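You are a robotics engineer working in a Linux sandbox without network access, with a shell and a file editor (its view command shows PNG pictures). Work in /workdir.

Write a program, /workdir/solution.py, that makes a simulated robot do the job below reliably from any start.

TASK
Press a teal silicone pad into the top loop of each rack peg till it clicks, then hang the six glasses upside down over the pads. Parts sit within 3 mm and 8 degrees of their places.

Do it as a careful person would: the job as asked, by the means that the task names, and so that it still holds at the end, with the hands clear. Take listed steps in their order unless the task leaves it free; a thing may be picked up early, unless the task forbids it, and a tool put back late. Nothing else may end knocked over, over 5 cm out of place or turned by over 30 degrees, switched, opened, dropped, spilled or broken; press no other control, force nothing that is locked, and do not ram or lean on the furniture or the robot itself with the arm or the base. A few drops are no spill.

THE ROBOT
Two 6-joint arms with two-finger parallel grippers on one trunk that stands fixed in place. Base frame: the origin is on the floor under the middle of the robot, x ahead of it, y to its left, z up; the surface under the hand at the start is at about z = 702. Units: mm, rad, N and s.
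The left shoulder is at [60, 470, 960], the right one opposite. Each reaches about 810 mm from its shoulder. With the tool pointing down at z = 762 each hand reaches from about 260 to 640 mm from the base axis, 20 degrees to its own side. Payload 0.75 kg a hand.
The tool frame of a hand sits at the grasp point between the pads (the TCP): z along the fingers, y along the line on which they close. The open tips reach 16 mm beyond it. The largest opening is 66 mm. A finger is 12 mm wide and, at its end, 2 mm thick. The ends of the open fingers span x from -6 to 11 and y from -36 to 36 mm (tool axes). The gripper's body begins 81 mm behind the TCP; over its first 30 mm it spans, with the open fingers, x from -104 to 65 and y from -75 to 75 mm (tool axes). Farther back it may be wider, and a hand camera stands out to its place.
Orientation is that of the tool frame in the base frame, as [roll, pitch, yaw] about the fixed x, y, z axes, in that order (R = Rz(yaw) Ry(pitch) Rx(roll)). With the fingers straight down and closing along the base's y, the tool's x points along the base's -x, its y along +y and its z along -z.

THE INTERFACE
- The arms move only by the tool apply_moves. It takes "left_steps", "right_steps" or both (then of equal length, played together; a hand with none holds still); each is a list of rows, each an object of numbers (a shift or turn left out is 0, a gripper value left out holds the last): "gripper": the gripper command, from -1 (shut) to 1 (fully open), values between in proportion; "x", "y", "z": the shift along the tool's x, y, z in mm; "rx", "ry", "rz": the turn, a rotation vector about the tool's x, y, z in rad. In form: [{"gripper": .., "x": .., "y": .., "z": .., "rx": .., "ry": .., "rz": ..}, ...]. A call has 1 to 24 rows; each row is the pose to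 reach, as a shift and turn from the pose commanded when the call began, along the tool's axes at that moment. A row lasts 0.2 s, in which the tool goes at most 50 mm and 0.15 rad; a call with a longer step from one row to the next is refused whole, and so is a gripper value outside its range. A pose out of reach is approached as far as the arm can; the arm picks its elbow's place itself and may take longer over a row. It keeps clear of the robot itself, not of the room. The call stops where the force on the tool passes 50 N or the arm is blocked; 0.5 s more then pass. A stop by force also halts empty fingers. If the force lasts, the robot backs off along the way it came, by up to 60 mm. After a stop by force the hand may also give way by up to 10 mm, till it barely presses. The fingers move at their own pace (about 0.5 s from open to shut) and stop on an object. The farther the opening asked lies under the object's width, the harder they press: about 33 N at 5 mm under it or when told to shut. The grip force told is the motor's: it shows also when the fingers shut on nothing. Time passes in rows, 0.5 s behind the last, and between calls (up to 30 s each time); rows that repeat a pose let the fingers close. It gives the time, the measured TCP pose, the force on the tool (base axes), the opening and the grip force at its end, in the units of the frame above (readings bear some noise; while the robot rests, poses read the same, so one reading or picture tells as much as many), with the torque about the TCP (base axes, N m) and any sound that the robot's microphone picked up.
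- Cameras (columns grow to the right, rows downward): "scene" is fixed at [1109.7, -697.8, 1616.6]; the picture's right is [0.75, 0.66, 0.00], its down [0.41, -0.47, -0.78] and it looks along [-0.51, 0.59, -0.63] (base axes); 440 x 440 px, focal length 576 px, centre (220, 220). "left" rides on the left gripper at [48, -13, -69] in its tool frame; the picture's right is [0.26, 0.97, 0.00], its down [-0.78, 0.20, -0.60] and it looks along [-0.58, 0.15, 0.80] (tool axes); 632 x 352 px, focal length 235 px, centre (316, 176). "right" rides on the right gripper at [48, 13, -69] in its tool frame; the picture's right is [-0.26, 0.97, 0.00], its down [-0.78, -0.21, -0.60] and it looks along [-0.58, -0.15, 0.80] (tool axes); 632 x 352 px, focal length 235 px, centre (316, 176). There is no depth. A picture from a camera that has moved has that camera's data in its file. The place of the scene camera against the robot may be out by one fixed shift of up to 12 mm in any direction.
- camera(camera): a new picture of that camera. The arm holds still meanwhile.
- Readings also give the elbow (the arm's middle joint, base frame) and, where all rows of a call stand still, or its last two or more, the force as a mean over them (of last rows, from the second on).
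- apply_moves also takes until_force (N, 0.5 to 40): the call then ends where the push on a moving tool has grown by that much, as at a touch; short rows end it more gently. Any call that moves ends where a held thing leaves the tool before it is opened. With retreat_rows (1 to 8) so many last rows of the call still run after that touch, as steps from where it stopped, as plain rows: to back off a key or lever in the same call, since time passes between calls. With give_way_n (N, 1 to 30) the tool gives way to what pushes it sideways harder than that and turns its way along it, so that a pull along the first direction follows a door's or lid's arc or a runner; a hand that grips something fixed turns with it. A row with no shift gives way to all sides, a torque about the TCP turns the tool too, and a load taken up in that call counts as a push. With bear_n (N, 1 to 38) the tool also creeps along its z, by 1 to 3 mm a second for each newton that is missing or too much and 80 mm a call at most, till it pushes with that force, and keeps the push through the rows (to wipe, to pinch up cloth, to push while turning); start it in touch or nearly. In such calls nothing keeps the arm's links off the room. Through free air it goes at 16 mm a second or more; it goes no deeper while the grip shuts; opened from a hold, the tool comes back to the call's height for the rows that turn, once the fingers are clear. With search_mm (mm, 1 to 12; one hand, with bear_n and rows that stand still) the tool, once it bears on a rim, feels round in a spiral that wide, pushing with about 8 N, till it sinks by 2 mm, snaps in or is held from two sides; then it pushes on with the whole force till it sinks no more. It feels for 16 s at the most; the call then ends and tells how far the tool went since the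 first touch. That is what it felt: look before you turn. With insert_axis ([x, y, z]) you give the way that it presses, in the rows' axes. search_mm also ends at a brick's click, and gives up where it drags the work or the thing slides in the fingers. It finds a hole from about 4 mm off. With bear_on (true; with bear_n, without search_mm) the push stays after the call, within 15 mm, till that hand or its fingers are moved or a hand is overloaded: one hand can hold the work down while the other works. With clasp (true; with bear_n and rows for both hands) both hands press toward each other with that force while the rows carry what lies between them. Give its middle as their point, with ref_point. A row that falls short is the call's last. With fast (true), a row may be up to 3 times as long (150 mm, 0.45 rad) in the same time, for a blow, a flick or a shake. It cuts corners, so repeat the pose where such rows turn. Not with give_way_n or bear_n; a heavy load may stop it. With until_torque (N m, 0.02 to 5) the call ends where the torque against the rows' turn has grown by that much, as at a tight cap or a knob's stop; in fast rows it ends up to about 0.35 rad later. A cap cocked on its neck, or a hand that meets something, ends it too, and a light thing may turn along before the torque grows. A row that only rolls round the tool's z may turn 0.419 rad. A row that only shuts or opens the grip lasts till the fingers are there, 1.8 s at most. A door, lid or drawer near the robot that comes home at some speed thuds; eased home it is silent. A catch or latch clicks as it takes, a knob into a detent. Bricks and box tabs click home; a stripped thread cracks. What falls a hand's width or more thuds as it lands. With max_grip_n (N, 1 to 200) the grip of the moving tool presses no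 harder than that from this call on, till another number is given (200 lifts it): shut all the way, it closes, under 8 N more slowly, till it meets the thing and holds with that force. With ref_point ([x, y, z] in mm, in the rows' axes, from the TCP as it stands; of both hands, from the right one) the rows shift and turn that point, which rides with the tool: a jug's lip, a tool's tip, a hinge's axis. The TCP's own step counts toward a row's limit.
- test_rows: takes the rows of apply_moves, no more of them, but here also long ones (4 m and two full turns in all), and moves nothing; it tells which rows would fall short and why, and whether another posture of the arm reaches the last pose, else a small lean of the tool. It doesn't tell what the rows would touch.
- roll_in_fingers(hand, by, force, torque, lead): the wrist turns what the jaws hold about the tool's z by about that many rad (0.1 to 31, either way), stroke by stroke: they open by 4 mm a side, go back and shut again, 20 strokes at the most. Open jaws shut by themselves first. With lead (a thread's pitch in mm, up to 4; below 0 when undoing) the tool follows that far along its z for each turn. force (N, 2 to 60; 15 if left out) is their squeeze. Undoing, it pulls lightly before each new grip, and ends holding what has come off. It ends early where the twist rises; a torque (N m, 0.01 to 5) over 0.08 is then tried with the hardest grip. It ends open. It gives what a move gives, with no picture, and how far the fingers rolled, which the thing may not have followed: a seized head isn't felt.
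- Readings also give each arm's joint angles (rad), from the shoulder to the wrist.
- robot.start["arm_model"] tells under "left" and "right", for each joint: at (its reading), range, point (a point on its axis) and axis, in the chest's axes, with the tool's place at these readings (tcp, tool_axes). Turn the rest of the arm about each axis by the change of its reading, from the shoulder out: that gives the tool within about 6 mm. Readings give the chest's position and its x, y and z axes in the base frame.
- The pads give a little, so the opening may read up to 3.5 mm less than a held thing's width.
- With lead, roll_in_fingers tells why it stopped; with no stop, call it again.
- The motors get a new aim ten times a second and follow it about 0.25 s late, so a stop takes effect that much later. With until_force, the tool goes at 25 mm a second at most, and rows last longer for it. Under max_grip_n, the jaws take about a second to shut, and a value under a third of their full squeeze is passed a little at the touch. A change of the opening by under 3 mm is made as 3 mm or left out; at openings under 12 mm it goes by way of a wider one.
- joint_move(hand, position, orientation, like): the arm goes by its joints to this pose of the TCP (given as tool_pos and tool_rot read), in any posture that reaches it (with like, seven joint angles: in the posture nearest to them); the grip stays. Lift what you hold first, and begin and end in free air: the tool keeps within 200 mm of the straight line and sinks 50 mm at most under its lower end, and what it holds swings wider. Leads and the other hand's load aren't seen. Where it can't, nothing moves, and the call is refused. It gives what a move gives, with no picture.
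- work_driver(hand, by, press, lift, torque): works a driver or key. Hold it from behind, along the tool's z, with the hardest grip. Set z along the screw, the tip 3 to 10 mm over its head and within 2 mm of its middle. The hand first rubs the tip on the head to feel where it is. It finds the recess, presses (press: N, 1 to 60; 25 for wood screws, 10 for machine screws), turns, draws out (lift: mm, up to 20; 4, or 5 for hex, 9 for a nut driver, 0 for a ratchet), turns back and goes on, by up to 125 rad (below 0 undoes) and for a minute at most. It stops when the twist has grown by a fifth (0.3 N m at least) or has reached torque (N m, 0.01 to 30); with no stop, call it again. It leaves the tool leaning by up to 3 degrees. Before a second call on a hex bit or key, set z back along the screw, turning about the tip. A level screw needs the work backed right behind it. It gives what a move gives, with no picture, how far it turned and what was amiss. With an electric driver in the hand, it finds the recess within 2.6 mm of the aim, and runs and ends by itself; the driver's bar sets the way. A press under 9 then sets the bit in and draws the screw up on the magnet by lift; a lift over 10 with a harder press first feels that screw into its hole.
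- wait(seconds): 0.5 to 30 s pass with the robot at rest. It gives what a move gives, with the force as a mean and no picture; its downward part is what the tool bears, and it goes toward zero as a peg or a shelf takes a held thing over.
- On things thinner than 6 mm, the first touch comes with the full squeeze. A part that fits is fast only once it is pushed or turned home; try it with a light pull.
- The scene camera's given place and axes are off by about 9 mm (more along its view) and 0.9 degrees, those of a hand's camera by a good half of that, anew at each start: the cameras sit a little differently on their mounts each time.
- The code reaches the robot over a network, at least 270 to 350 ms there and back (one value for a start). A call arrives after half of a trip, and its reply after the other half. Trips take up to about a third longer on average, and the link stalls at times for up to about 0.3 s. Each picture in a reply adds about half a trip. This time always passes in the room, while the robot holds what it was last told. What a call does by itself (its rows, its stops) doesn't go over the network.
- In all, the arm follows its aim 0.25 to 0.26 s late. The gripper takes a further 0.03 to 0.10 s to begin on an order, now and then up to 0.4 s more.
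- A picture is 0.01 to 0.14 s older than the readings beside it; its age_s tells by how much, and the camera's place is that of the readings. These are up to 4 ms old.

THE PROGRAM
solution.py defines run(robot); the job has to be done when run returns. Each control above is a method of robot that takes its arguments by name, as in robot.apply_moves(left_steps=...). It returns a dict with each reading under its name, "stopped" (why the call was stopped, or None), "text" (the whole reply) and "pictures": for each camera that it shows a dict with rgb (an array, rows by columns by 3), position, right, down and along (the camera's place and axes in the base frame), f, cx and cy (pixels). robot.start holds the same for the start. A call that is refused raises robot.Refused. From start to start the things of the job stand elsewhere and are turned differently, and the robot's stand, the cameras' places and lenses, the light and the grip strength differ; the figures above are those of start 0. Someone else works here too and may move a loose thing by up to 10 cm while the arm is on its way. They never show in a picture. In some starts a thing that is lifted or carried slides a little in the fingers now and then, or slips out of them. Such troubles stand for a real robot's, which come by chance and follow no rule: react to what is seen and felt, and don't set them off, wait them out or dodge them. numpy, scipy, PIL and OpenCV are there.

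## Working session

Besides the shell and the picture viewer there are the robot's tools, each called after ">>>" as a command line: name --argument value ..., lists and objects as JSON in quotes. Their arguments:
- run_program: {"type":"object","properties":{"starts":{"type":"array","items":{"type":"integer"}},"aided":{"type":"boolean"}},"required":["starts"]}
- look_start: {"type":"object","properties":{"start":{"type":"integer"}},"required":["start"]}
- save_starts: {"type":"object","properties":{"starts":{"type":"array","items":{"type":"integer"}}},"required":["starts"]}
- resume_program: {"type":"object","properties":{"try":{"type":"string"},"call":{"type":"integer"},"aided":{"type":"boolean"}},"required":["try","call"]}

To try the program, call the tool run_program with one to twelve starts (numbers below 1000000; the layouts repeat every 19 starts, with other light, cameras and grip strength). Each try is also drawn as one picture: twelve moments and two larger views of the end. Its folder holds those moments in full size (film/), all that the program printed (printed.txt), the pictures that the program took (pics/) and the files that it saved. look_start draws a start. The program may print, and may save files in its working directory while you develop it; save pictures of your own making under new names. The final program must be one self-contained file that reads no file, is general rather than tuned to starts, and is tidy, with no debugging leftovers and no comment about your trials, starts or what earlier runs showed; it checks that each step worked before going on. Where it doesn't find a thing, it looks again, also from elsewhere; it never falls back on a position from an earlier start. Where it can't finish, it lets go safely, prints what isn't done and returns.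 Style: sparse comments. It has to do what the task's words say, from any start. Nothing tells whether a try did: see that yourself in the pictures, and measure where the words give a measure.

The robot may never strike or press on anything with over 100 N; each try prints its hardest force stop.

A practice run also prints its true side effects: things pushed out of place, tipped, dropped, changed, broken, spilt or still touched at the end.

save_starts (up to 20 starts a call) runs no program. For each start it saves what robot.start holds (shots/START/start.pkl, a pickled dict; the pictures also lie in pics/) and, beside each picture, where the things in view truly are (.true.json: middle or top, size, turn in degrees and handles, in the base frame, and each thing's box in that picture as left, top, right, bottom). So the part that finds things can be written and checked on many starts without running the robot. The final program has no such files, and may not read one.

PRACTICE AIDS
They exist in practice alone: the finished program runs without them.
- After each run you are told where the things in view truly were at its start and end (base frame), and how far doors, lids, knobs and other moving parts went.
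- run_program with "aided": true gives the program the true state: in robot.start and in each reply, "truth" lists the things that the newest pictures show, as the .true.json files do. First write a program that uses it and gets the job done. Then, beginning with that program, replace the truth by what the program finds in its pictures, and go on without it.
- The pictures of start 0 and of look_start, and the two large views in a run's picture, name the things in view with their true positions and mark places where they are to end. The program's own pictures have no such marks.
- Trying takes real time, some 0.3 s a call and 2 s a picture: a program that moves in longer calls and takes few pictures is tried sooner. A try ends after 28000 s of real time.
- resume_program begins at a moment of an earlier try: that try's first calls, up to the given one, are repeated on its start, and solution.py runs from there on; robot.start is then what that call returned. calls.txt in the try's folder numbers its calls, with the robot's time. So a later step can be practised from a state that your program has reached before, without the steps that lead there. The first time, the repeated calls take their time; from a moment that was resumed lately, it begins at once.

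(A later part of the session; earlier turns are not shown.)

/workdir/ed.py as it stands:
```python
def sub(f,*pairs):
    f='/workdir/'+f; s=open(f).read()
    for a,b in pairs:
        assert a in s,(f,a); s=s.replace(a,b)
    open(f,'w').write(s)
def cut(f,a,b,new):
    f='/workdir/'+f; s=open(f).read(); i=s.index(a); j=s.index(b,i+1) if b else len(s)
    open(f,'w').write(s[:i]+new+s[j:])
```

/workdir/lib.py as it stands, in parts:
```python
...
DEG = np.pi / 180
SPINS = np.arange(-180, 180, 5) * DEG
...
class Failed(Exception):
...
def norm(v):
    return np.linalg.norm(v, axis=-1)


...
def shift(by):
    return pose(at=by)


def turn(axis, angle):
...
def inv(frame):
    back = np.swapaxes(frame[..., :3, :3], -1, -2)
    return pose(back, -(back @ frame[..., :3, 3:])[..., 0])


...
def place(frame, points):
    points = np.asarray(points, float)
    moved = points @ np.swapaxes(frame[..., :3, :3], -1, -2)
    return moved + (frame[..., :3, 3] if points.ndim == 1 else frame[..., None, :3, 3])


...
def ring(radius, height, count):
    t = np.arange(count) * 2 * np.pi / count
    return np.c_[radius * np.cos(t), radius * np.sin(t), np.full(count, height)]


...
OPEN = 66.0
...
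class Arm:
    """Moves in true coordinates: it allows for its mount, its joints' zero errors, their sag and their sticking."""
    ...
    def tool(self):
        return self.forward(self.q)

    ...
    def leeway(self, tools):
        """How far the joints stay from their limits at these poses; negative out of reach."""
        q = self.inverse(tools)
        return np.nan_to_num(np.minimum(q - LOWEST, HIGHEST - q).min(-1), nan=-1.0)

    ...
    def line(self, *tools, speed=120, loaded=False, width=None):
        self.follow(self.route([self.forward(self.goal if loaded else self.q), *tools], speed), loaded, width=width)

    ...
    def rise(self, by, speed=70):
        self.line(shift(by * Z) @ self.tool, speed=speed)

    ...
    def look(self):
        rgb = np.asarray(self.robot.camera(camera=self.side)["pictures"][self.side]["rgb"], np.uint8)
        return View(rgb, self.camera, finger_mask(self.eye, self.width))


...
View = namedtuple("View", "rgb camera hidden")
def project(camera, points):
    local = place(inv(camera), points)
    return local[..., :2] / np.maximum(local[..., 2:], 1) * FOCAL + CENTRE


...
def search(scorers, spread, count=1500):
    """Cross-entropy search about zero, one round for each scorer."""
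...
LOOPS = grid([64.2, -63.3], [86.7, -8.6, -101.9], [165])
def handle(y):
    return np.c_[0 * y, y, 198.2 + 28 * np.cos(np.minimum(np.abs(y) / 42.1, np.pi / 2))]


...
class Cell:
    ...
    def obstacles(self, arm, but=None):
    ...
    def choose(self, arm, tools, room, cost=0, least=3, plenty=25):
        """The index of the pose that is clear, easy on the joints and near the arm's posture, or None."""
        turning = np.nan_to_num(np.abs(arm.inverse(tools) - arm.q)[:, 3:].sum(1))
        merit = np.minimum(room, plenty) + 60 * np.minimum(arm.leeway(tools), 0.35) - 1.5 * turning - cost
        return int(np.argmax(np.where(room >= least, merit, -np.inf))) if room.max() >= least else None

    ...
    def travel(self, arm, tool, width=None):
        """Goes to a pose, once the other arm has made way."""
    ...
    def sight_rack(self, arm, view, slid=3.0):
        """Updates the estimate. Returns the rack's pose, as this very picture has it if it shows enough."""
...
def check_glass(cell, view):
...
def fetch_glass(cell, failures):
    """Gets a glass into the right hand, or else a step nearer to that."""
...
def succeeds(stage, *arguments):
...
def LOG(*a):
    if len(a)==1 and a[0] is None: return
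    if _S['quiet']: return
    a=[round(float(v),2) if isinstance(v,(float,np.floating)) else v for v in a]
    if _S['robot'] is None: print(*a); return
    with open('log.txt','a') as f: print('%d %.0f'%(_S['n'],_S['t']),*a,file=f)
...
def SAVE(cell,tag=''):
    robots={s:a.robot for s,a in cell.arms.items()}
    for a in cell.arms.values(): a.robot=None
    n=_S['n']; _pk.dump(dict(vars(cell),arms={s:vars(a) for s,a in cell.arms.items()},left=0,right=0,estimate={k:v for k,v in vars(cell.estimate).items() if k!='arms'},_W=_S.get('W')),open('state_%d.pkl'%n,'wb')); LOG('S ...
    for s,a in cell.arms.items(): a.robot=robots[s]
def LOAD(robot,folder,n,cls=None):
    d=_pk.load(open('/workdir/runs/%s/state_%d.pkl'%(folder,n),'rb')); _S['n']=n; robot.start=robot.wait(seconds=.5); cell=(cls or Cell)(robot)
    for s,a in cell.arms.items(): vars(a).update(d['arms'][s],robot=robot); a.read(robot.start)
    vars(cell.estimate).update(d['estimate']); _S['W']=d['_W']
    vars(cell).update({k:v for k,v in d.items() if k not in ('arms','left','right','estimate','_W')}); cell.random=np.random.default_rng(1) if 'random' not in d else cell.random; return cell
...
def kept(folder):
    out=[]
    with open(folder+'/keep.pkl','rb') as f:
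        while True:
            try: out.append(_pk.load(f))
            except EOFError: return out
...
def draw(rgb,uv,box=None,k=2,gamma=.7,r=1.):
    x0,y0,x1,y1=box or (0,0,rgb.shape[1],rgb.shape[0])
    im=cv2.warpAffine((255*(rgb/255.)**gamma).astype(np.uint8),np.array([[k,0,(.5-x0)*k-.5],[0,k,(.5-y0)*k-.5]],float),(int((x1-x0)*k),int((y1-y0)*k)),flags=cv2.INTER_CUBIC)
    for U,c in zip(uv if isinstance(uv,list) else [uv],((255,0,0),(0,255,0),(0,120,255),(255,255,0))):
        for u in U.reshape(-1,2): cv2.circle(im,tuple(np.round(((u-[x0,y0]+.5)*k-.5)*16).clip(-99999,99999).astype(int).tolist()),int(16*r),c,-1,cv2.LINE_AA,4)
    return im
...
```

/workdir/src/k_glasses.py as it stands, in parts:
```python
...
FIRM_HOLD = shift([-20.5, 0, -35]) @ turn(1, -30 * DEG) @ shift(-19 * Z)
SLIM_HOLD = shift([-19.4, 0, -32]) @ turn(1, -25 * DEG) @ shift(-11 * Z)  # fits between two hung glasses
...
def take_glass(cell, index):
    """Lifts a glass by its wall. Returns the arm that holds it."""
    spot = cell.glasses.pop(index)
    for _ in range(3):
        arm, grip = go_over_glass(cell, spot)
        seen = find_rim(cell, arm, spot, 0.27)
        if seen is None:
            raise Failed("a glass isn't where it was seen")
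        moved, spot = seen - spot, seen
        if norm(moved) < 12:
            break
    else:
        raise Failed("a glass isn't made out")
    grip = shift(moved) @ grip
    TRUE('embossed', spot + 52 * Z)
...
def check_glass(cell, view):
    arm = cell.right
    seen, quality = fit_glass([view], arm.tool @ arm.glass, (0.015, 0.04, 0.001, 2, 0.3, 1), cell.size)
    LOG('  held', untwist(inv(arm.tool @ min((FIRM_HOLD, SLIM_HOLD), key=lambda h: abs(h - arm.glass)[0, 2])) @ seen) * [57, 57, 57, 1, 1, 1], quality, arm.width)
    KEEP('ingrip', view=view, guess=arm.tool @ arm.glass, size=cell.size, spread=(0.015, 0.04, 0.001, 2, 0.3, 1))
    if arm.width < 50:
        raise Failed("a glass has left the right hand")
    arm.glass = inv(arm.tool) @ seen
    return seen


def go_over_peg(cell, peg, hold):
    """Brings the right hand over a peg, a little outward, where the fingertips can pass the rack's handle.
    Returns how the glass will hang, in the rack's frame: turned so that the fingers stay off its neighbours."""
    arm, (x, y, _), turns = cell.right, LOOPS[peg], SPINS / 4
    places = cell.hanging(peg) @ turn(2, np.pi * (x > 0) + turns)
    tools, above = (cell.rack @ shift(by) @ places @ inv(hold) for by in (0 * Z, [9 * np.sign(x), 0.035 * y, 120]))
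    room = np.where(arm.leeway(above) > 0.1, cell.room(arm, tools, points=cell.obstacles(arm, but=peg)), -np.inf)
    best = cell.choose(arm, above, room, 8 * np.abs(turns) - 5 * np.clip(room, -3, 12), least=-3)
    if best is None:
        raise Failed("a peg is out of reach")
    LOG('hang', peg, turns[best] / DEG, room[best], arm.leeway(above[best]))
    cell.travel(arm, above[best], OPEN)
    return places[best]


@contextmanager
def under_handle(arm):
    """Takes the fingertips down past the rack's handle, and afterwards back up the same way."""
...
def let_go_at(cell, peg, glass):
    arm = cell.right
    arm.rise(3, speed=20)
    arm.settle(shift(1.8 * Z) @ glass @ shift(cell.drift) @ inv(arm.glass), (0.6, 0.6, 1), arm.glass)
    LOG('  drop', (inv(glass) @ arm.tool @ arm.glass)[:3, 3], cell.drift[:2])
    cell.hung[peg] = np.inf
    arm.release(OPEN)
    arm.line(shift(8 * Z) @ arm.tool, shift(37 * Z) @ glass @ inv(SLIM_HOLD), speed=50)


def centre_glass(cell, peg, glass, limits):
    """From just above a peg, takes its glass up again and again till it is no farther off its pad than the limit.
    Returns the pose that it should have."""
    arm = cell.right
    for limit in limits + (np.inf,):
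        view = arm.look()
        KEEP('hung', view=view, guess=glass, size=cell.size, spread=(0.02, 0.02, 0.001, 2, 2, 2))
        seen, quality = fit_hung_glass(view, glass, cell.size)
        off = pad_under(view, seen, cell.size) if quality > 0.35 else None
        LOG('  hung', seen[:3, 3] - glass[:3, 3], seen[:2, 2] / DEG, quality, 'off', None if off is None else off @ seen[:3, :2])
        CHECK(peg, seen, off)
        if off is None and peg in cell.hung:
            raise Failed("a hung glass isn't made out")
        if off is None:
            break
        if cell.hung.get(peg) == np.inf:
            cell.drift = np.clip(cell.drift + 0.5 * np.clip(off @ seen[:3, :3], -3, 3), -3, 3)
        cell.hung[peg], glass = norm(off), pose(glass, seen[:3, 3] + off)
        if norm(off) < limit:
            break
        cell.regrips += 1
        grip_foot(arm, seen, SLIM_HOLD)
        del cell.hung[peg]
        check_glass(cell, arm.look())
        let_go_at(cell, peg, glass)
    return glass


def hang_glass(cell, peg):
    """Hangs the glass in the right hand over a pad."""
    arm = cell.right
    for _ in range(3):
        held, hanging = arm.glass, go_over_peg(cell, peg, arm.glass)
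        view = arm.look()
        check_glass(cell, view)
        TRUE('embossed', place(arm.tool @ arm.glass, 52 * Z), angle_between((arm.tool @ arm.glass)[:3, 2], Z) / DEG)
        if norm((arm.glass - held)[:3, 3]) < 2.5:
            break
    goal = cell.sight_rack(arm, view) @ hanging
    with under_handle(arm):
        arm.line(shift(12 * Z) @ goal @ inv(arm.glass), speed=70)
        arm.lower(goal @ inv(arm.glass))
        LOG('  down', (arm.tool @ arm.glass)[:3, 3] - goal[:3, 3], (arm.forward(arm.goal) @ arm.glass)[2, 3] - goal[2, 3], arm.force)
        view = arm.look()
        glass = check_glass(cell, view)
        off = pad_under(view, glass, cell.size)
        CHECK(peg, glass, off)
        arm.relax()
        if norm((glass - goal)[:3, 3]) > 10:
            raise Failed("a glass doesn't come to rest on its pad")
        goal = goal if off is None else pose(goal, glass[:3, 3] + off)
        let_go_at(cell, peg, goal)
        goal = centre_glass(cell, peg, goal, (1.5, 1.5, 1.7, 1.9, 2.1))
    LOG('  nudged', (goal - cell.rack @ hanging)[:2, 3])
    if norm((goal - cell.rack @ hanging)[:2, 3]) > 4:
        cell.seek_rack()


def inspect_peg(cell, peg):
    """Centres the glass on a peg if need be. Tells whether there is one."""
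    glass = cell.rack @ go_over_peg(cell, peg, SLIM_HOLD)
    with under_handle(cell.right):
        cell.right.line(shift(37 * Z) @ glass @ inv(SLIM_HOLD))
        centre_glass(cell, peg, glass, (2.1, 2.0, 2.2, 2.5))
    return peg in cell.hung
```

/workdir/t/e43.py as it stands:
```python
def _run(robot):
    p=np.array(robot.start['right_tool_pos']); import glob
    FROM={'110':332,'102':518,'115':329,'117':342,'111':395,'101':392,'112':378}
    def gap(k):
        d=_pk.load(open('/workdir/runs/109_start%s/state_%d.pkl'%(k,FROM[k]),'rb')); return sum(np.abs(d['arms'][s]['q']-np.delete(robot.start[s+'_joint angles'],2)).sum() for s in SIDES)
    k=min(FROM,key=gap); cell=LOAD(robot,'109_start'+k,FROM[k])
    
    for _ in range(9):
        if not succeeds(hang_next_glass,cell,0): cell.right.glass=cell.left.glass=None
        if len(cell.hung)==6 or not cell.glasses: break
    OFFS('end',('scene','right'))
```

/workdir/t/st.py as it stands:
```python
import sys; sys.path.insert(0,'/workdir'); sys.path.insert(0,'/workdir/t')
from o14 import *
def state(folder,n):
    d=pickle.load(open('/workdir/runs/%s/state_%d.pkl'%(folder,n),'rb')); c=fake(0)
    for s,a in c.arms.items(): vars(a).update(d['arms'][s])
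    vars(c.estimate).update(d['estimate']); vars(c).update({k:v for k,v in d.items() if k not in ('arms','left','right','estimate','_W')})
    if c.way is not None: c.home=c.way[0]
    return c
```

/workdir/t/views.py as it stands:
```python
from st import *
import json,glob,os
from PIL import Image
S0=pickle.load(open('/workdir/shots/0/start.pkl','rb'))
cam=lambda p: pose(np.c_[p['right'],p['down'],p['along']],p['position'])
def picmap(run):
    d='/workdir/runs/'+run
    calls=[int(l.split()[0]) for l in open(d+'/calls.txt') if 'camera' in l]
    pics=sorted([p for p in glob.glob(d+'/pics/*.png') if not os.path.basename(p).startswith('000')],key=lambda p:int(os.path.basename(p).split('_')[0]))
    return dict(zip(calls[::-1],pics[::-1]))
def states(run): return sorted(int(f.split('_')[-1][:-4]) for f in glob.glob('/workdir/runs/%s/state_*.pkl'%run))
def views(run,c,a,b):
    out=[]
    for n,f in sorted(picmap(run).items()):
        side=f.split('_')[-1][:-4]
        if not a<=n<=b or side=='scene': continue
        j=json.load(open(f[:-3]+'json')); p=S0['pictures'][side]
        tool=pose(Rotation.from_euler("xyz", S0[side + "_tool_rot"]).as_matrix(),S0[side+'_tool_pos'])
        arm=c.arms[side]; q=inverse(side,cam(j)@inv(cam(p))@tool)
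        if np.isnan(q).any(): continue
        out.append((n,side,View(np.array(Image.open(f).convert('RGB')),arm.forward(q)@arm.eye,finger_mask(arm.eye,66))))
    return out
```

View /tmp/a.png

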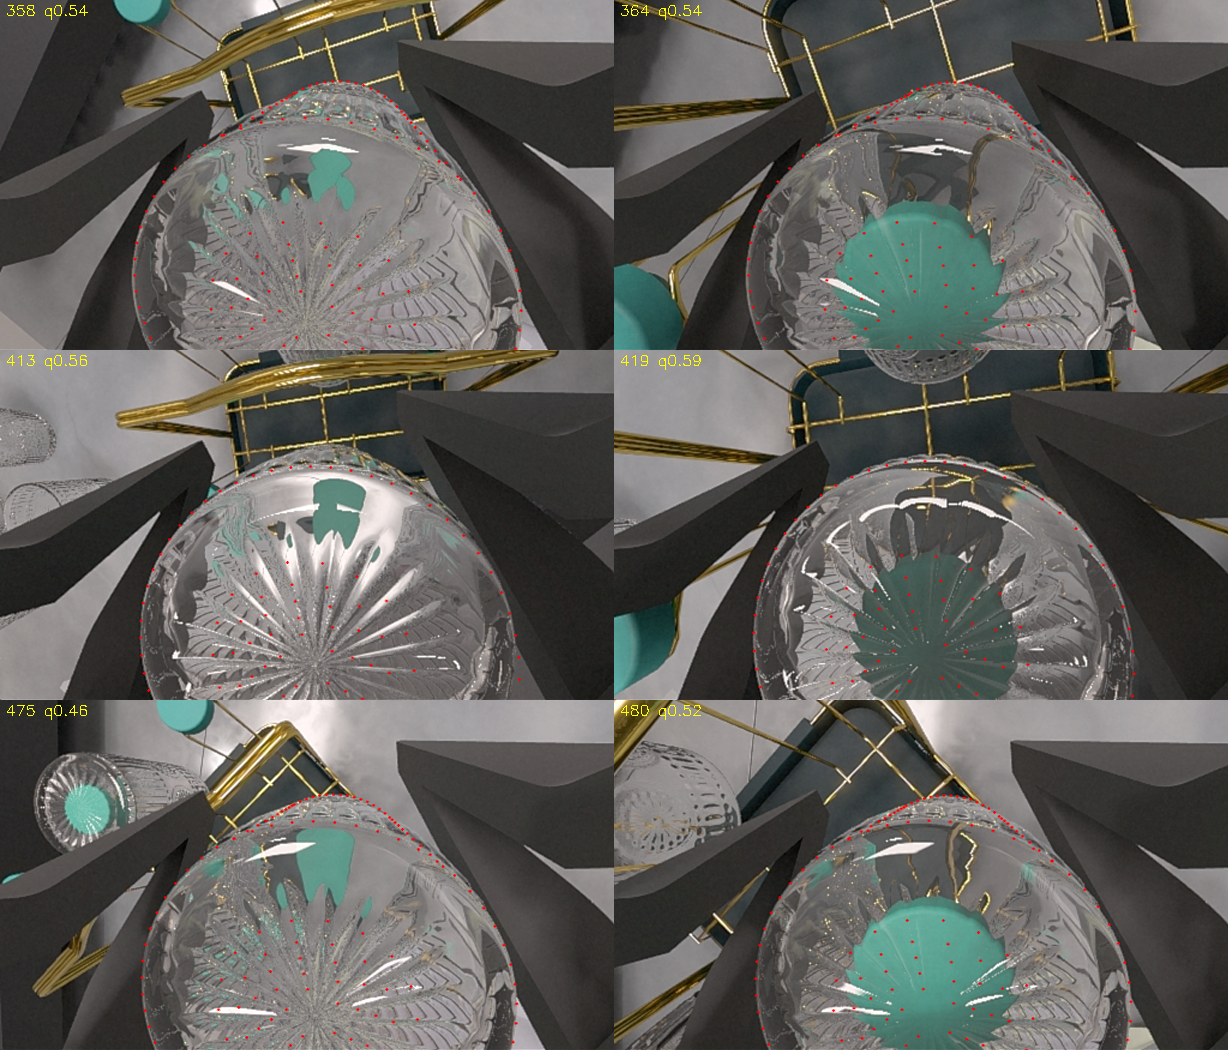

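```bash
cd /workdir && cat > t/o61.py <<'EOF'
import glob,re,sys,numpy as np,collections
D=collections.defaultdict(list)
for f in sorted(sum([glob.glob('/workdir/runs/%s*/log.txt'%a) for a in sys.argv[1:]],[])):
    last=None
    for l in open(f,errors='ignore'):
        m=re.search(r' hang (\d) (\S+)',l)
        if m: key=(int(m[1]),round(abs(float(m[2])))); last=None
        m=re.search(r'TRUEOFF.*rack \[\((.*?)\)\]',l)
        if m:
            v=np.array(m[1].split(','),float)
            if last is not None: D[key].append(round(float(np.linalg.norm(v[:2]-last[:2]))))
            last=v
for k in sorted(D): print(k,*D[k])
EOF
python t/o61.py 099 109
```

```text
(0, 24) 0
(0, 26) 0 0
(1, 0) 0
(2, 20) 0
(3, 24) 0 0 0 0 0
(3, 25) 0
(4, 0) 0 0
(4, 18) 0
(4, 19) 0
(5, 24) 0 0
```

```bash
cd /workdir && cat > /tmp/e.py <<'EOF'
import sys; sys.path.insert(0,'/workdir')
from ed import *
f='src/k_glasses.py'
cut(f,'def go_over_peg','@contextmanager','''def stance(cell, peg, hold):
    """How a glass hangs, in the rack's frame: turned so that this hold keeps off the handle and other glasses."""
    arm, turns = cell.right, SPINS / 4
    places = cell.hanging(peg) @ turn(2, np.pi * (LOOPS[peg, 0] > 0) + turns)
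    tools = cell.rack @ places @ inv(hold)
    room = cell.room(arm, tools, points=cell.obstacles(arm, but=peg))
    best = cell.choose(arm, tools, room, 8 * np.abs(turns) - 5 * np.clip(room, -3, 10), least=-3, plenty=10)
    if best is None:
        raise Failed("a peg is out of reach")
    LOG('stance', peg, turns[best] / DEG, room[best], arm.leeway(tools[best]))
    return places[best]


def go_over_peg(cell, peg, hanging, hold):
    """Brings the right hand over a peg, a little outward, where the fingertips can pass the rack's handle."""
    x, y, _ = LOOPS[peg]
    LOG('hang', peg)
    cell.travel(cell.right, cell.rack @ shift([9 * np.sign(x), 0.035 * y, 120]) @ hanging @ inv(hold), OPEN)


''')
sub(f,('''    for _ in range(3):
        held, hanging = arm.glass, go_over_peg(cell, peg, arm.glass)
        view = arm.look()
''','''    for _ in range(3):
        go_over_peg(cell, peg, firm, arm.glass)
        held, view = arm.glass, arm.look()
'''),
('''    """Hangs the glass in the right hand over a pad."""
    arm = cell.right
''','''    """Hangs the glass in the right hand over a pad."""
    arm, firm, slim = cell.right, stance(cell, peg, FIRM_HOLD), stance(cell, peg, SLIM_HOLD)
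'''),
('cell.sight_rack(arm, view) @ hanging','cell.sight_rack(arm, view) @ firm'),
('goal = centre_glass(cell, peg, goal, (1.5','goal = centre_glass(cell, peg, goal @ inv(firm) @ slim, (1.5'),
('''(goal - cell.rack @ hanging)[:2, 3])
    if norm((goal - cell.rack @ hanging)''','''(goal - cell.rack @ slim)[:2, 3])
    if norm((goal - cell.rack @ slim)'''),
('''    arm.line(shift(8 * Z) @ arm.tool, shift(37 * Z) @ glass @ inv(SLIM_HOLD), speed=50)
''','''    arm.rise(14, speed=40)
'''),
('''    for limit in limits + (np.inf,):
''','''    for limit in limits + (np.inf,):
        arm.line(shift(37 * Z) @ glass @ inv(SLIM_HOLD), speed=60)
'''),
('''From just above a peg, takes its glass up''','''Takes a peg's glass up'''),
('''    glass = cell.rack @ go_over_peg(cell, peg, SLIM_HOLD)
    with under_handle(cell.right):
        cell.right.line(shift(37 * Z) @ glass @ inv(SLIM_HOLD))
        centre_glass(cell, peg, glass, ''','''    hanging = stance(cell, peg, SLIM_HOLD)
    go_over_peg(cell, peg, hanging, SLIM_HOLD)
    with under_handle(cell.right):
        centre_glass(cell, peg, cell.rack @ hanging, '''),
('key=lambda h: abs(h - arm.glass)[0, 2]','key=lambda h: abs(h - arm.glass)[2, 3]'))
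EOF
python /tmp/e.py; python build.py t/e43.py
```

```text
(no output)
```

>>> resume_program --try "109_start110" --call 332 --aided true

```text
start 110: the program ran to its end; ended at 1598 s after 407 calls; force stops 0; side effects: drip tray was pushed out of place; picture: runs/121_start110/film.png
truly, at the start (base frame, mm): embossed glass middle [374.0, 353.0, 750.0], turned -90.0 degrees; embossed glass middle [483.0, 402.0, 750.0], turned -63.0 degrees; embossed glass middle [394.0, 201.0, 750.0], turned -129.0 degrees; embossed glass middle [548.0, 200.0, 750.0], turned 7.0 degrees; embossed glass middle [626.0, 347.0, 750.0], turned -157.0 degrees; embossed glass middle [653.0, 201.0, 750.0], turned 111.0 degrees; silicone pad middle [564.0, -206.0, 706.0], turned 81.0 degrees; silicone pad middle [450.0, -174.0, 706.0], turned -151.0 degrees; silicone pad middle [317.0, -108.0, 706.0], turned -65.0 degrees; silicone pad middle [446.0, -9.0, 706.0], turned 32.0 degrees; silicone pad middle [486.0, -283.0, 706.0], turned 22.0 degrees; silicone pad middle [542.0, -272.0, 706.0], turned 96.0 degrees
truly, at the end (base frame, mm): embossed glass middle [436.0, -278.0, 833.0], turned 59.0 degrees; embossed glass middle [487.0, -198.0, 833.0], turned 173.0 degrees; embossed glass middle [327.0, -210.0, 833.0], turned -106.0 degrees; embossed glass middle [387.0, -357.0, 833.0], turned 157.0 degrees; embossed glass middle [378.0, -131.0, 833.0], turned -82.0 degrees; embossed glass middle [277.0, -290.0, 833.0], turned 26.0 degrees; glass rack middle [387.0, -237.0, 812.0], turned -122.0 degrees; drip tray middle [386.0, -236.0, 706.0], turned -122.0 degrees
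truly, parts that move: left table drawer slides from 0 (shut) to 440 (open) mm: 0 at the start, 0 to 0 on the way, 0 at the end; bottle flip cap turns from 0 (shut) to 150 (open) degrees: 139.4 at the start, 139.4 to 139.4 on the way, 139.4 at the end
```

>>> resume_program --try "109_start102" --call 518 --aided true

```text
start 102: the program ran to its end; ended at 1530 s after 171 calls; force stops 0; side effects: glass broken; drip tray was pushed out of place; paper was pushed out of place; paper was pushed out of place; glass is still touched; glass is still touched; picture: runs/122_start102/film.png
truly, at the start (base frame, mm): embossed glass middle [473.0, 445.0, 747.0], turned 47.0 degrees; embossed glass middle [676.0, 390.0, 747.0], turned -178.0 degrees; embossed glass middle [382.0, 210.0, 747.0], turned 95.0 degrees; embossed glass middle [612.0, 133.0, 747.0], turned 13.0 degrees; embossed glass middle [651.0, 253.0, 747.0], turned 76.0 degrees; embossed glass middle [533.0, 236.0, 747.0], turned 7.0 degrees; silicone pad middle [541.0, -317.0, 703.0], turned 0.0 degrees; silicone pad middle [436.0, -158.0, 703.0], turned 127.0 degrees; silicone pad middle [285.0, -168.0, 703.0], turned -75.0 degrees; silicone pad middle [459.0, -297.0, 703.0], turned -115.0 degrees; silicone pad middle [443.0, -237.0, 703.0], turned -88.0 degrees; silicone pad middle [550.0, -384.0, 703.0], turned -99.0 degrees; glass rack middle [578.0, -60.0, 810.0], turned -83.0 degrees
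truly, at the end (base frame, mm): embossed glass middle [174.0, -513.0, 734.0], turned 55.0 degrees; embossed glass middle [676.0, 390.0, 747.0], turned -178.0 degrees; embossed glass middle [640.0, -449.0, 734.0], turned -161.0 degrees; embossed glass middle [447.0, -227.0, 930.0], turned -3.0 degrees; embossed glass middle [7407.0, -3375.0, -59998.0], turned -154.0 degrees; embossed glass middle [753.0, -84.0, 734.0], turned 71.0 degrees; silicone pad middle [459.0, -197.0, 865.0], turned 19.0 degrees; silicone pad middle [525.0, -129.0, 865.0], turned 31.0 degrees; silicone pad middle [302.0, -173.0, 865.0], turned -97.0 degrees; silicone pad middle [434.0, -39.0, 865.0], turned -68.0 degrees; silicone pad middle [393.0, -263.0, 865.0], turned -55.0 degrees; silicone pad middle [368.0, -107.0, 865.0], turned -23.0 degrees; glass rack middle [419.0, -145.0, 810.0], turned -135.0 degrees; drip tray middle [420.0, -145.0, 703.0], turned -134.0 degrees; folded paper middle [595.0, -361.0, 698.0], its own corners [[590.0, -297.0, 701.0], [593.0, -424.0, 695.0], [600.0, -424.0, 695.0], [595.0, -297.0, 701.0]], 100% lying open; folded paper middle [679.0, -284.0, 701.0], its own corners [[621.0, -342.0, 695.0], [713.0, -287.0, 695.0], [678.0, -249.0, 695.0], [618.0, -338.0, 695.0]], 100% lying open
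truly, parts that move: tea box flap turns from 0 (shut) to 160 (open) degrees: 119.5 at the start, 119.5 to 119.5 on the way, 119.5 at the end; left table drawer slides from 0 (shut) to 440 (open) mm: 76.9 at the start, 76.9 to 76.9 on the way, 76.9 at the end
Broke off a step: the right arm was stopped in row 13 (right hand): the held thing left the tool; the commanded pose is now the measured one
Broke off a step: the right arm was stopped in row 11 (right hand): the held thing left the tool; the commanded pose is now the measured one
Broke off a step: the hand is held up on its way down to a peg
Broke off a step: the right arm was stopped in row 6 (right hand): the held thing left the tool; the commanded pose is now the measured one
Broke off a step: the hand is held up on its way down to a peg
Broke off a step: the hand is held up on its way down to a peg
```

>>> resume_program --try "109_start112" --call 378 --aided true

```text
start 112: the program ran to its end; ended at 1780 s after 438 calls; force stops 0; side effects: drip tray was pushed out of place; picture: runs/123_start112/film.png
truly, at the start (base frame, mm): embossed glass middle [369.0, 39.0, 763.0], turned 106.0 degrees; embossed glass middle [344.0, 448.0, 763.0], turned 0.0 degrees; embossed glass middle [403.0, 315.0, 763.0], turned 163.0 degrees; embossed glass middle [509.0, 199.0, 763.0], turned 33.0 degrees; embossed glass middle [706.0, 352.0, 763.0], turned 50.0 degrees; embossed glass middle [718.0, 194.0, 763.0], turned 98.0 degrees; silicone pad middle [380.0, -131.0, 720.0], turned 99.0 degrees; silicone pad middle [488.0, -195.0, 720.0], turned 101.0 degrees; silicone pad middle [352.0, -373.0, 720.0], turned 4.0 degrees; silicone pad middle [601.0, -157.0, 720.0], turned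 -21.0 degrees; silicone pad middle [533.0, -327.0, 720.0], turned -28.0 degrees; silicone pad middle [495.0, -270.0, 720.0], turned -51.0 degrees; glass rack middle [554.0, 20.0, 824.0], turned -75.0 degrees; drip tray middle [554.0, 20.0, 720.0], turned -75.0 degrees
truly, at the end (base frame, mm): embossed glass middle [489.0, -187.0, 843.0], turned 160.0 degrees; embossed glass middle [448.0, -269.0, 843.0], turned -9.0 degrees; embossed glass middle [337.0, -216.0, 843.0], turned 136.0 degrees; embossed glass middle [411.0, -351.0, 843.0], turned -45.0 degrees; embossed glass middle [374.0, -130.0, 843.0], turned 167.0 degrees; embossed glass middle [297.0, -299.0, 843.0], turned -62.0 degrees; glass rack middle [397.0, -235.0, 824.0], turned -115.0 degrees; drip tray middle [397.0, -234.0, 720.0], turned -115.0 degrees
truly, parts that move: bottle flip cap turns from 0 (shut) to 150 (open) degrees: 140.8 at the start, 140.8 to 140.8 on the way, 140.8 at the end
```

```bash
cd /workdir && ./G 121; ./G 122; ./G 123; python t/o61.py 121 122 123
```

```text
g63.2 t62.2 [359 p1] h+2/-2/+0/61.3 q0.53 e1,2 [365 p1] h+2/-3/+0/61.3 q0.57 e0,2 h+2/-2/+1/61.2 q0.5 O2.2(0.9) O0.0(1.1) 
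g63.6 t63.6 [408 p4] h+0/+2/+0/63.6 q0.58 e2,-1 h-0/+2/-0/63.6 q0.6 O1.0(0.9) O1.0(1.1) 
g63.4 t63.4 [457 p0] h+1/+1/-0/63.5 q0.49 e0,2 h+1/+1/-0/63.4 q0.51 O2.2(0.2) O3.6(0.2) g63.0 h-0/+1/+0/63.0 q0.5 O1.0(0.5) 
g62.4 t61.6 [523 p2] h-0/-1/+1/61.6 q0.54 e0,1 h-1/-1/+0/61.4 q0.5 O3.2(0.4) O2.2(0.6) g63.1 h-1/+1/+0/63.1 q0.48 O2.0(0.7) g63.0 h-0/+1/+0/63.0 q0.47 O1.0(0.7) 
g63.1 t63.1 [598 p3] h+1/-1/+1/63.1 q0.67 e3,-0 h+1/-0/+1/63.1 q0.58 O2.8(0.8) O3.2(0.6) g63.5 h-1/+2/-0/63.5 q0.57 O1.4(0.7) g63.6 h-1/+1/-0/63.6 q0.54 O1.0(0.1) 
g64.2 t64.0 [685 p5] h+2/-4/-2/61.0 q0.44 e2,-1 [689 p5] h+2/-5/-3/61.0 q0.51 e3,-1 h+2/-4/-4/61.0 q0.54 O9.2(1.7) O9.8(1.8) g63.4 h-1/+1/-1/63.4 q0.59 O2.2(1.1) g62.3 h-1/-0/+0/62.3 q0.53 O2.0(1.5) 

739 1596 OFFS end [387.0, -237.0, 812.0] -122.0 0 mean [-0.98 -0.65] [[0, -1], [-1, 0], [-1, 0], [-1, -2], [-2, 0], [-2, -1]] 180
g62.2 t60.3 [550 p1] h+0/+13/+0/held qthe 
554 1178 ! stopped in row 13 (right hand): the held thing left the tool; the commanded pose is now the measured one None
g63.8 t63.6 [579 p1] h+0/+11/+0/held qthe 
583 1256 ! stopped in row 11 (right hand): the held thing left the tool; the commanded pose is now the measured one thud
g62.5 t62.1 [609 p1] h+1/+0/-0/62.1 q0.53 e1,2 h+0/+6/+0/held qthe 
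618 1350 ! stopped in row 6 (right hand): the held thing left the tool; the commanded pose is now the measured one thud
g62.7 t62.5 [644 p1] h+2/-1/+1/61.3 q0.48 e1,1 
666 1478 ! None crash
g63.4 t60.8 [678 p1] h-1/-3/+0/60.8 q0.55 e1,1 [683 p1] h-1/-3/+0/60.8 q0.59 e1,1 
689 1529 OFFS end [419.0, -145.0, 810.0] -135.0 0 mean [13.91 -28.9 ] [[14, -29]] 178
h+0/+0/+0/row qin h+0/+0/+0/its qon h+0/+0/+0/its qon g61.0 t61.0 [406 p1] h+0/+1/+1/61.0 q0.52 e-1,1 h-0/+2/+0/61.0 q0.49 O2.2(0.6) O0.0(1.2) 
g60.8 t60.9 [456 p4] h-1/+2/+1/60.9 q0.59 e1,0 h-1/+2/+0/60.9 q0.58 O1.0(0.8) O1.0(1.0) g59.4 h+0/-1/+1/59.4 q0.59 O0.0(0.7) 
g61.2 t61.2 [522 p0] h-1/+2/+1/61.2 q0.47 e-1,2 h-1/+2/+1/61.2 q0.54 O3.6(0.9) O4.2(1.0) g60.8 h-0/+0/+1/60.8 q0.44 O1.4(0.9) 
g61.2 t61.2 [587 p2] h-2/+2/+1/61.2 q0.47 e-2,2 [592 p2] h-1/+3/+2/61.2 q0.49 e-3,1 h-2/+2/+1/61.0 q0.57 O3.6(0.7) O1.0(0.5) 
g59.2 t59.2 [644 p3] h+0/-2/+2/59.2 q0.57 e1,0 [648 p3] h+0/-2/+3/59.2 q0.62 e1,1 h-0/-1/+3/59.2 q0.64 O5.0(1.9) O6.3(0.9) g60.8 h-0/+0/+1/60.8 q0.61 O2.2(0.7) g62.3 h-1/+4/+1/62.3 q0.48 O3.0(0.1) g61.3 h-1/+2/-1/61.3 q0.57 O1.4(0.9) 
g59.6 t59.6 [763 p5] h-0/-1/+0/59.6 q0.52 e-1,-0 h-0/-1/+0/59.6 q0.56 O1.4(1.0) O3.2(0.1) g60.6 h+0/+0/+0/60.6 q0.52 O2.2(0.6) g61.2 h-1/+2/-1/61.2 q0.49 O1.0(0.1) 

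816 1778 OFFS end [397.0, -235.0, 824.0] -115.0 0 mean [-1.38 -0.49] [[1, -1], [-2, -1], [0, 0], [-4, 1], [-1, 0], [-2, -2]] 180
Traceback (most recent call last):
  File "/workdir/t/o61.py", line 11, in <module>
    if last is not None: D[key].append(round(float(np.linalg.norm(v[:2]-last[:2]))))
                           ^^^
NameError: name 'key' is not defined
```

```bash
cd /workdir; ls -ld --time-style=+%H:%M runs/11[5-9]* runs/12* | awk '{print $6,$7}'; ./L 122 | awk '$1>=544 && $1<=584' | grep -vE "rim|foot|stance|handover" | cut -c1-140; grep -E "^(55[0-4]|579|58[0-3]) " runs/122_start102/calls.txt; for r in 109_start102 109_start110 109_start101 109_start111 109_start116 109_start114; do echo $r $(grep -a "held \[" runs/$r/log.txt | sed 's/[][]/ /g' | awk 'NF==8{printf "%.0f ", sqrt($4*$4+$6*$6)}'); done
```

```text
22:42 runs/115_start102
23:15 runs/116_start110
23:57 runs/117_start115
00:02 runs/118_start115
00:25 runs/119_start115
00:45 runs/120_start110
01:05 runs/121_start110
01:30 runs/122_start102
02:03 runs/123_start112
547 1152 at [0.07 -0.3 -0.63 -1.07 -0.07 0.18]
548 1154 gripw 62.2
550 1159 taken 60.3
550 1159 hang 1
554 1178 ! stopped in row 13 (right hand): the held thing left the tool; the commanded pose is now the measured one None
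554 1178 glass [476. 443.5 696.72] left lean 4.01
557 1184 true embossed [473.0, 445.0, 747.0] est-true [0.25 0.21 -2.73] tilt 0 yaw 47.0
563 1196 pinch 3.9
566 1209 offered 3.9
576 1231 at [0.1 -0.26 0.18 0.25 -0.32 -0.54]
577 1233 gripw 63.8
579 1238 taken 63.6
579 1238 hang 1
583 1256 ! stopped in row 11 (right hand): the held thing left the tool; the commanded pose is now the measured one thud
583 1256 glass [536. 236.5 696.72] left lean 4.01
550 1159.3 s apply_moves
551 1163.7 s apply_moves
552 1168.1 s apply_moves
553 1174.0 s apply_moves
554 1178.0 s apply_moves
579 1237.8 s apply_moves
580 1242.5 s apply_moves
581 1246.6 s apply_moves
582 1252.3 s apply_moves
583 1256.0 s apply_moves
109_start102 1 0 1 1 1 0 1 1 1 0 1 1 0 1 1 2
109_start110 2 1 1 1 2 3 1 1 2 1 2 0 2 0 3 2 1 2
109_start101 1 0 1 1 1 1 1 2 1 1 1 1 1 0 1 1 1 1
109_start111 1 1 1 1 1 1 1 0 1 1 1 0 0 0 1 1 1 1 2
109_start116 1 1 1 1 1 1 0 1 0 1 0 1 0 1 1 0 1 1 1 1
109_start114 0 2 0 1 0 0 0 1 0 0 0 0 1 1 0 0 1 1 0
```

```bash
cd /workdir && cat > t/e45.py <<'EOF'
def H(tilt,h,t): return shift([-2-.362*t,0,16-t])@turn(1,-tilt*DEG)@shift(-h*Z)
def _run(robot):
    cell=LOAD(robot,'109_start102',518); arm=cell.right; peg=1
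    fetch_glass(cell,0)
    SAVE(cell,'taken')
    old=Arm.follow; tr=[]
    def follow(self,path,loaded=False,rest=2,width=None):
        if self.side=='left' or self.glass is None: return old(self,path,loaded,rest,width)
        path=list(path)
        for i in range(0,len(path),5):
            old(self,path[i:i+5],loaded or i>0,0,width); g=-(self.tool@FIRM_HOLD)[2,:3]; LOG('TR',self.width,g)
    Arm.follow=follow
    succeeds(go_over_peg,cell,peg,stance(cell,peg,FIRM_HOLD),FIRM_HOLD)
    Arm.follow=old
    if arm.width>50:
        check_glass(cell,arm.look())
        for k in range(6):
            r=robot.wait(seconds=3); LOG('WAIT',r['right_width'],r['right_grip_force'],r['right_force'])
EOF
python build.py t/e45.py
```

```text
(no output)
```

>>> resume_program --try "109_start102" --call 518

```text
start 102: the program ran to its end; ended at 1210 s after 50 calls; force stops 0; side effects: drip tray was pushed out of place; glass is still touched; picture: runs/124_start102/film.png
truly, at the start (base frame, mm): embossed glass middle [473.0, 445.0, 747.0], turned 47.0 degrees; embossed glass middle [676.0, 390.0, 747.0], turned -178.0 degrees; embossed glass middle [382.0, 210.0, 747.0], turned 95.0 degrees; embossed glass middle [612.0, 133.0, 747.0], turned 13.0 degrees; embossed glass middle [651.0, 253.0, 747.0], turned 76.0 degrees; embossed glass middle [533.0, 236.0, 747.0], turned 7.0 degrees; silicone pad middle [541.0, -317.0, 703.0], turned 0.0 degrees; silicone pad middle [436.0, -158.0, 703.0], turned 127.0 degrees; silicone pad middle [285.0, -168.0, 703.0], turned -75.0 degrees; silicone pad middle [459.0, -297.0, 703.0], turned -115.0 degrees; silicone pad middle [443.0, -237.0, 703.0], turned -88.0 degrees; silicone pad middle [550.0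, -384.0, 703.0], turned -99.0 degrees; glass rack middle [578.0, -60.0, 810.0], turned -83.0 degrees
truly, at the end (base frame, mm): embossed glass middle [473.0, 445.0, 747.0], turned 47.0 degrees; embossed glass middle [676.0, 390.0, 747.0], turned -178.0 degrees; embossed glass middle [435.0, -234.0, 953.0], turned -159.0 degrees; embossed glass middle [612.0, 133.0, 747.0], turned 13.0 degrees; embossed glass middle [651.0, 253.0, 747.0], turned 76.0 degrees; embossed glass middle [533.0, 236.0, 747.0], turned 7.0 degrees; silicone pad middle [495.0, -155.0, 865.0], turned 30.0 degrees; silicone pad middle [271.0, -193.0, 865.0], turned -98.0 degrees; silicone pad middle [406.0, -63.0, 865.0], turned -70.0 degrees; silicone pad middle [360.0, -286.0, 865.0], turned -56.0 degrees; silicone pad middle [338.0, -129.0, 865.0], turned -24.0 degrees; glass rack middle [389.0, -169.0, 810.0], turned -136.0 degrees; drip tray middle [389.0, -168.0, 703.0], turned -137.0 degrees; folded paper middle [591.0, -360.0, 701.0], its own corners [[587.0, -297.0, 708.0], [589.0, -423.0, 695.0], [596.0, -423.0, 695.0], [592.0, -297.0, 708.0]], 100% lying open; folded paper middle [679.0, -284.0, 701.0], its own corners [[621.0, -342.0, 695.0], [713.0, -287.0, 695.0], [678.0, -249.0, 695.0], [618.0, -338.0, 695.0]], 100% lying open; folded paper middle [655.0, -386.0, 703.0], its own corners [[594.0, -381.0, 701.0], [683.0, -409.0, 700.0], [688.0, -372.0, 698.0], [594.0, -376.0, 700.0]], 100% lying open
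truly, parts that move: left table drawer slides from 0 (shut) to 440 (open) mm: 76.9 at the start, 76.9 to 76.9 on the way, 76.9 at the end; tea box flap turns from 0 (shut) to 160 (open) degrees: 119.5 at the start, 119.5 to 119.5 on the way, 119.5 at the end
```

```bash
cd /workdir; ./L 124 | grep -vE "rim|foot|stance|handover" | cut -c1-140
```

```text
/workdir/runs/124_start102
519 1090 glass [384.5 209.5 696.72] left lean 4.01
529 1109 pinch 2.5
532 1122 offered 2.5
544 1147 at [0.19 0.08 0.16 0.98 -0.72 -0.85]
545 1149 gripw 63.9
547 1154 taken 61.0
547 1154 hang 1
550 1165 TR 61.0 [0.1 0.96 0.27]
551 1167 TR 61.0 [0.1 0.97 0.22]
552 1169 TR 61.0 [0.12 0.95 0.29]
553 1171 TR 61.0 [0.12 0.87 0.48]
554 1173 TR 61.0 [0.13 0.72 0.68]
555 1175 TR 61.0 [0.13 0.51 0.85]
556 1176 TR 61.0 [0.12 0.29 0.95]
557 1178 TR 61.0 [0.11 0.09 0.99]
558 1180 TR 61.0 [-0.07 0.02 1. ]
559 1182 TR 61.0 [0.01 -0.05 1. ]
560 1184 TR 61.0 [0.02 -0.09 1. ]
561 1186 TR 61.0 [-0. -0.02 1. ]
562 1186 held [0.68 -0.48 -0.02 -1.65 0.46 0.98] 0.53 61.0
563 1190 WAIT 61.0 23.8 [1.4, 0.1, 1.1]
564 1194 WAIT 61.0 23.8 [0.4, 0.8, 0.3]
565 1198 WAIT 61.0 24.3 [0.1, 1.4, 1.2]
566 1202 WAIT 60.9 24.4 [1.1, 0.6, 0.4]
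567 1206 WAIT 60.9 24.1 [0.6, 1.4, -0.1]
568 1210 WAIT 60.9 23.9 [0.7, 0.5, 0.4]
```

```bash
cd /workdir && for r in 063_start8 068_start12 068_start18 099_start101 099_start102 109_start102 109_start110; do echo $r; grep -a -B2 "right hand): the held thing left.*one [tN]" runs/$r/log.txt | grep -av "^--" | head -6 | sed 's/  */ /g' | cut -c1-62 | paste -sd'|'; done
```

```text
063_start8
534 1214 FAILED a glass doesn't come to rest on its pad|534 1214 SAVED 534 hang_next_glass|535 1219 ! stopped in row 17 (right hand): the held thing left
068_start12
682 1534 lag [ 6.84 -7.76 5.06] lead [ 1.79 0.23 -1.53 0.14 -0|683 1537 lag [ 4.15 -0.33 0.38] lead [ 2.19 -0.1 -0.92 0.1 -0.|684 1540 ! stopped in row 8 (right hand): the held thing left 
068_start18
519 1127 foot 35 [ 1.02 0.62 -0.04 -0.57 -0.95 -1.83] 0.58|521 1133 at [-0.06 -0.19 -0.2 -0.64 0.19 -0.61]|524 1140 ! stopped in row 9 (right hand): the held thing left 
099_start101
426 892 foot 35 [-0.19 0.34 -0.27 0.45 -0.31 -0.32] 0.62|430 901 at [-0.12 0.07 -0.21 -1.58 0.33 0.17]|433 907 ! stopped in row 7 (right hand): the held thing left t|735 1592 at [ 0.03 -0.01 0.03 -0.43 -0.3 1.3 ]|738 1599 hang 3 -23.75 5.0 0.59|741 1612 ! stopped in row 17 (right hand): the held thing left
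099_start102
793 1703 at [-0.03 -0.05 -0.14 -0.13 0.38 0.22]|796 1710 hang 3 -25.0 5.18 0.56|798 1720 ! stopped in row 14 (right hand): the held thing left|906 1962 at [-0.23 -0.11 0.03 -0.7 -0.12 0.93]|909 1969 hang 5 23.75 4.02 0.93|912 1983 ! stopped in row 20 (right hand): the held thing left
109_start102

109_start110
400 871 at [-0.16 -0.2 -0.16 -0.25 0.49 -0.88]|403 878 hang 4 0.0 14.53 0.74|407 899 ! stopped in row 23 (right hand): the held thing left 
```

```bash
cd /workdir/t && cat > o62.py <<'EOF'
from views import *
ims=[]
for r,lo in (('116',600),('109_start110',407)):
    K=[k for k in kept(glob.glob('/workdir/runs/%s*'%r)[0]) if k['tag']=='hung' and k['n']>lo]
    for k in K[:2]:
        v=View(*k['view']); t=min([t for t in k['truth'] if 'emboss' in t['name']],key=lambda t:norm(place(k['W'],t['centre'])-k['guess'][:3,3]))
        print(r,k['n'],t['tilt'],place(inv(k['guess'])@k['W'],t['centre']))
        ims.append(draw(v.rgb,[project(inv(k['guess'])@v.camera,ring(34.75,5,40))],None,1,r=.8))
Image.fromarray(np.vstack([np.hstack(ims[i:i+2]) for i in range(0,4,2)])).save('/tmp/a.png')
EOF
python o62.py
```

```text
116 640 139 [ 0.98  4.31 46.34]
116 744 142 [-0.73  4.11 47.34]
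109_start110 454 159 [-5.75  0.03 49.24]Traceback (most recent call last):
  File "/workdir/t/o62.py", line 9, in <module>
    Image.fromarray(np.vstack([np.hstack(ims[i:i+2]) for i in range(0,4,2)])).save('/tmp/a.png')
                    ~~~~~~~~~^^^^^^^^^^^^^^^^^^^^^^^^^^^^^^^^^^^^^^^^^^^^^^^
    return _nx.concatenate(arrs, 0, dtype=dtype, casting=casting)
           ~~~~~~~~~~~~~~~^^^^^^^^^^^^^^^^^^^^^^^^^^^^^^^^^^^^^^^
ValueError: all the input array dimensions except for the concatenation axis must match exactly, but along dimension 1, the array at index 0 has size 1264 and the array at index 1 has size 632
```

View /tmp/a.png

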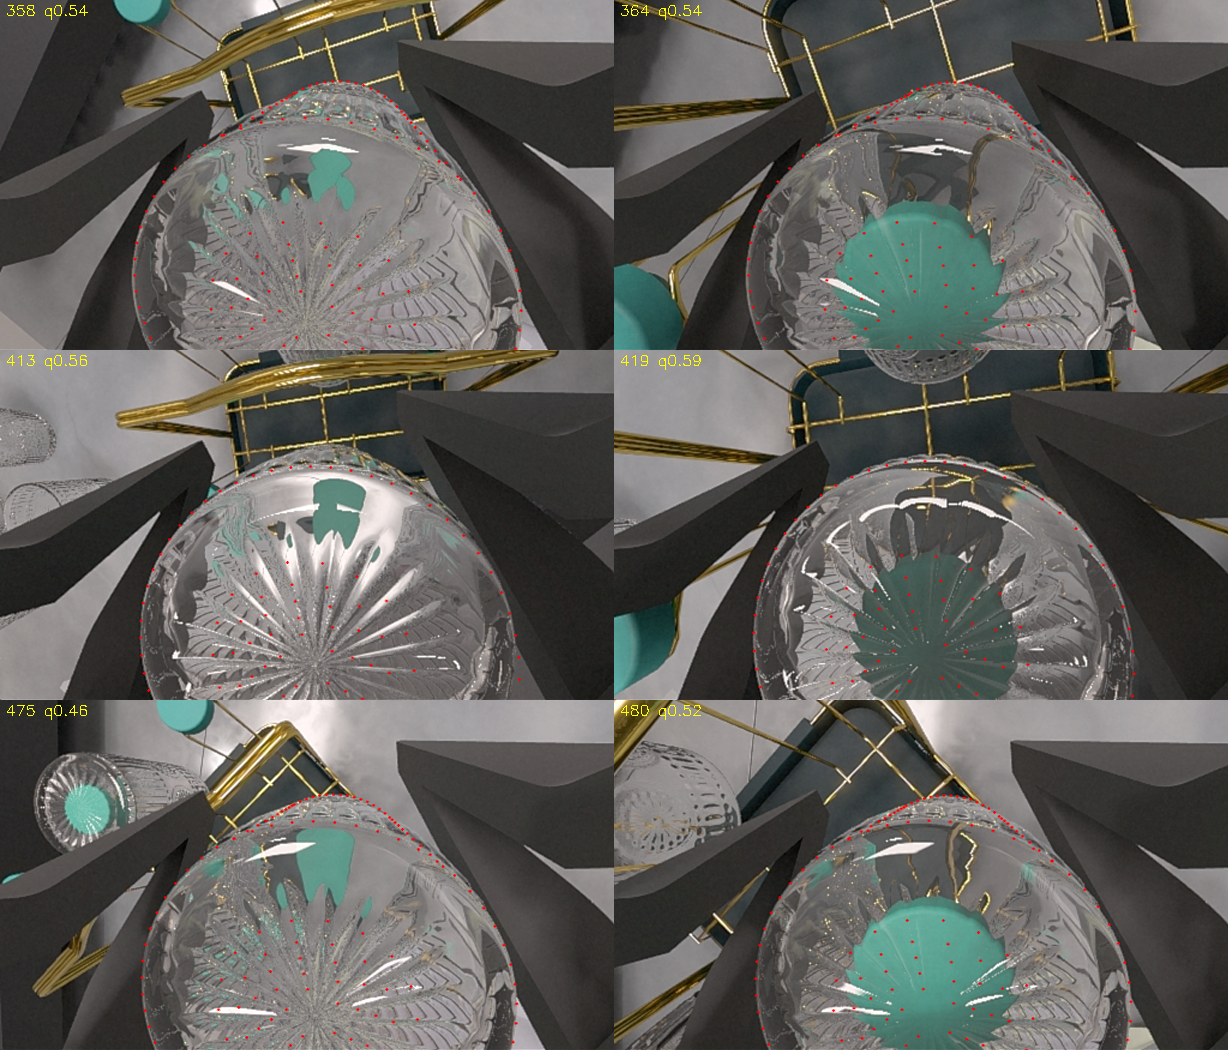

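```bash
cd /workdir/t && sed -i 's/^Image.fromarray.*/ims.append(0*ims[0]); Image.fromarray(np.vstack([np.hstack(ims[i:i+2]) for i in range(0,4,2)])).save("\/tmp\/b.png")/' o62.py && python o62.py
```

```text
116 640 139 [ 0.98  4.31 46.34]
116 744 142 [-0.73  4.11 47.34]
109_start110 454 159 [-5.75  0.03 49.24]
```

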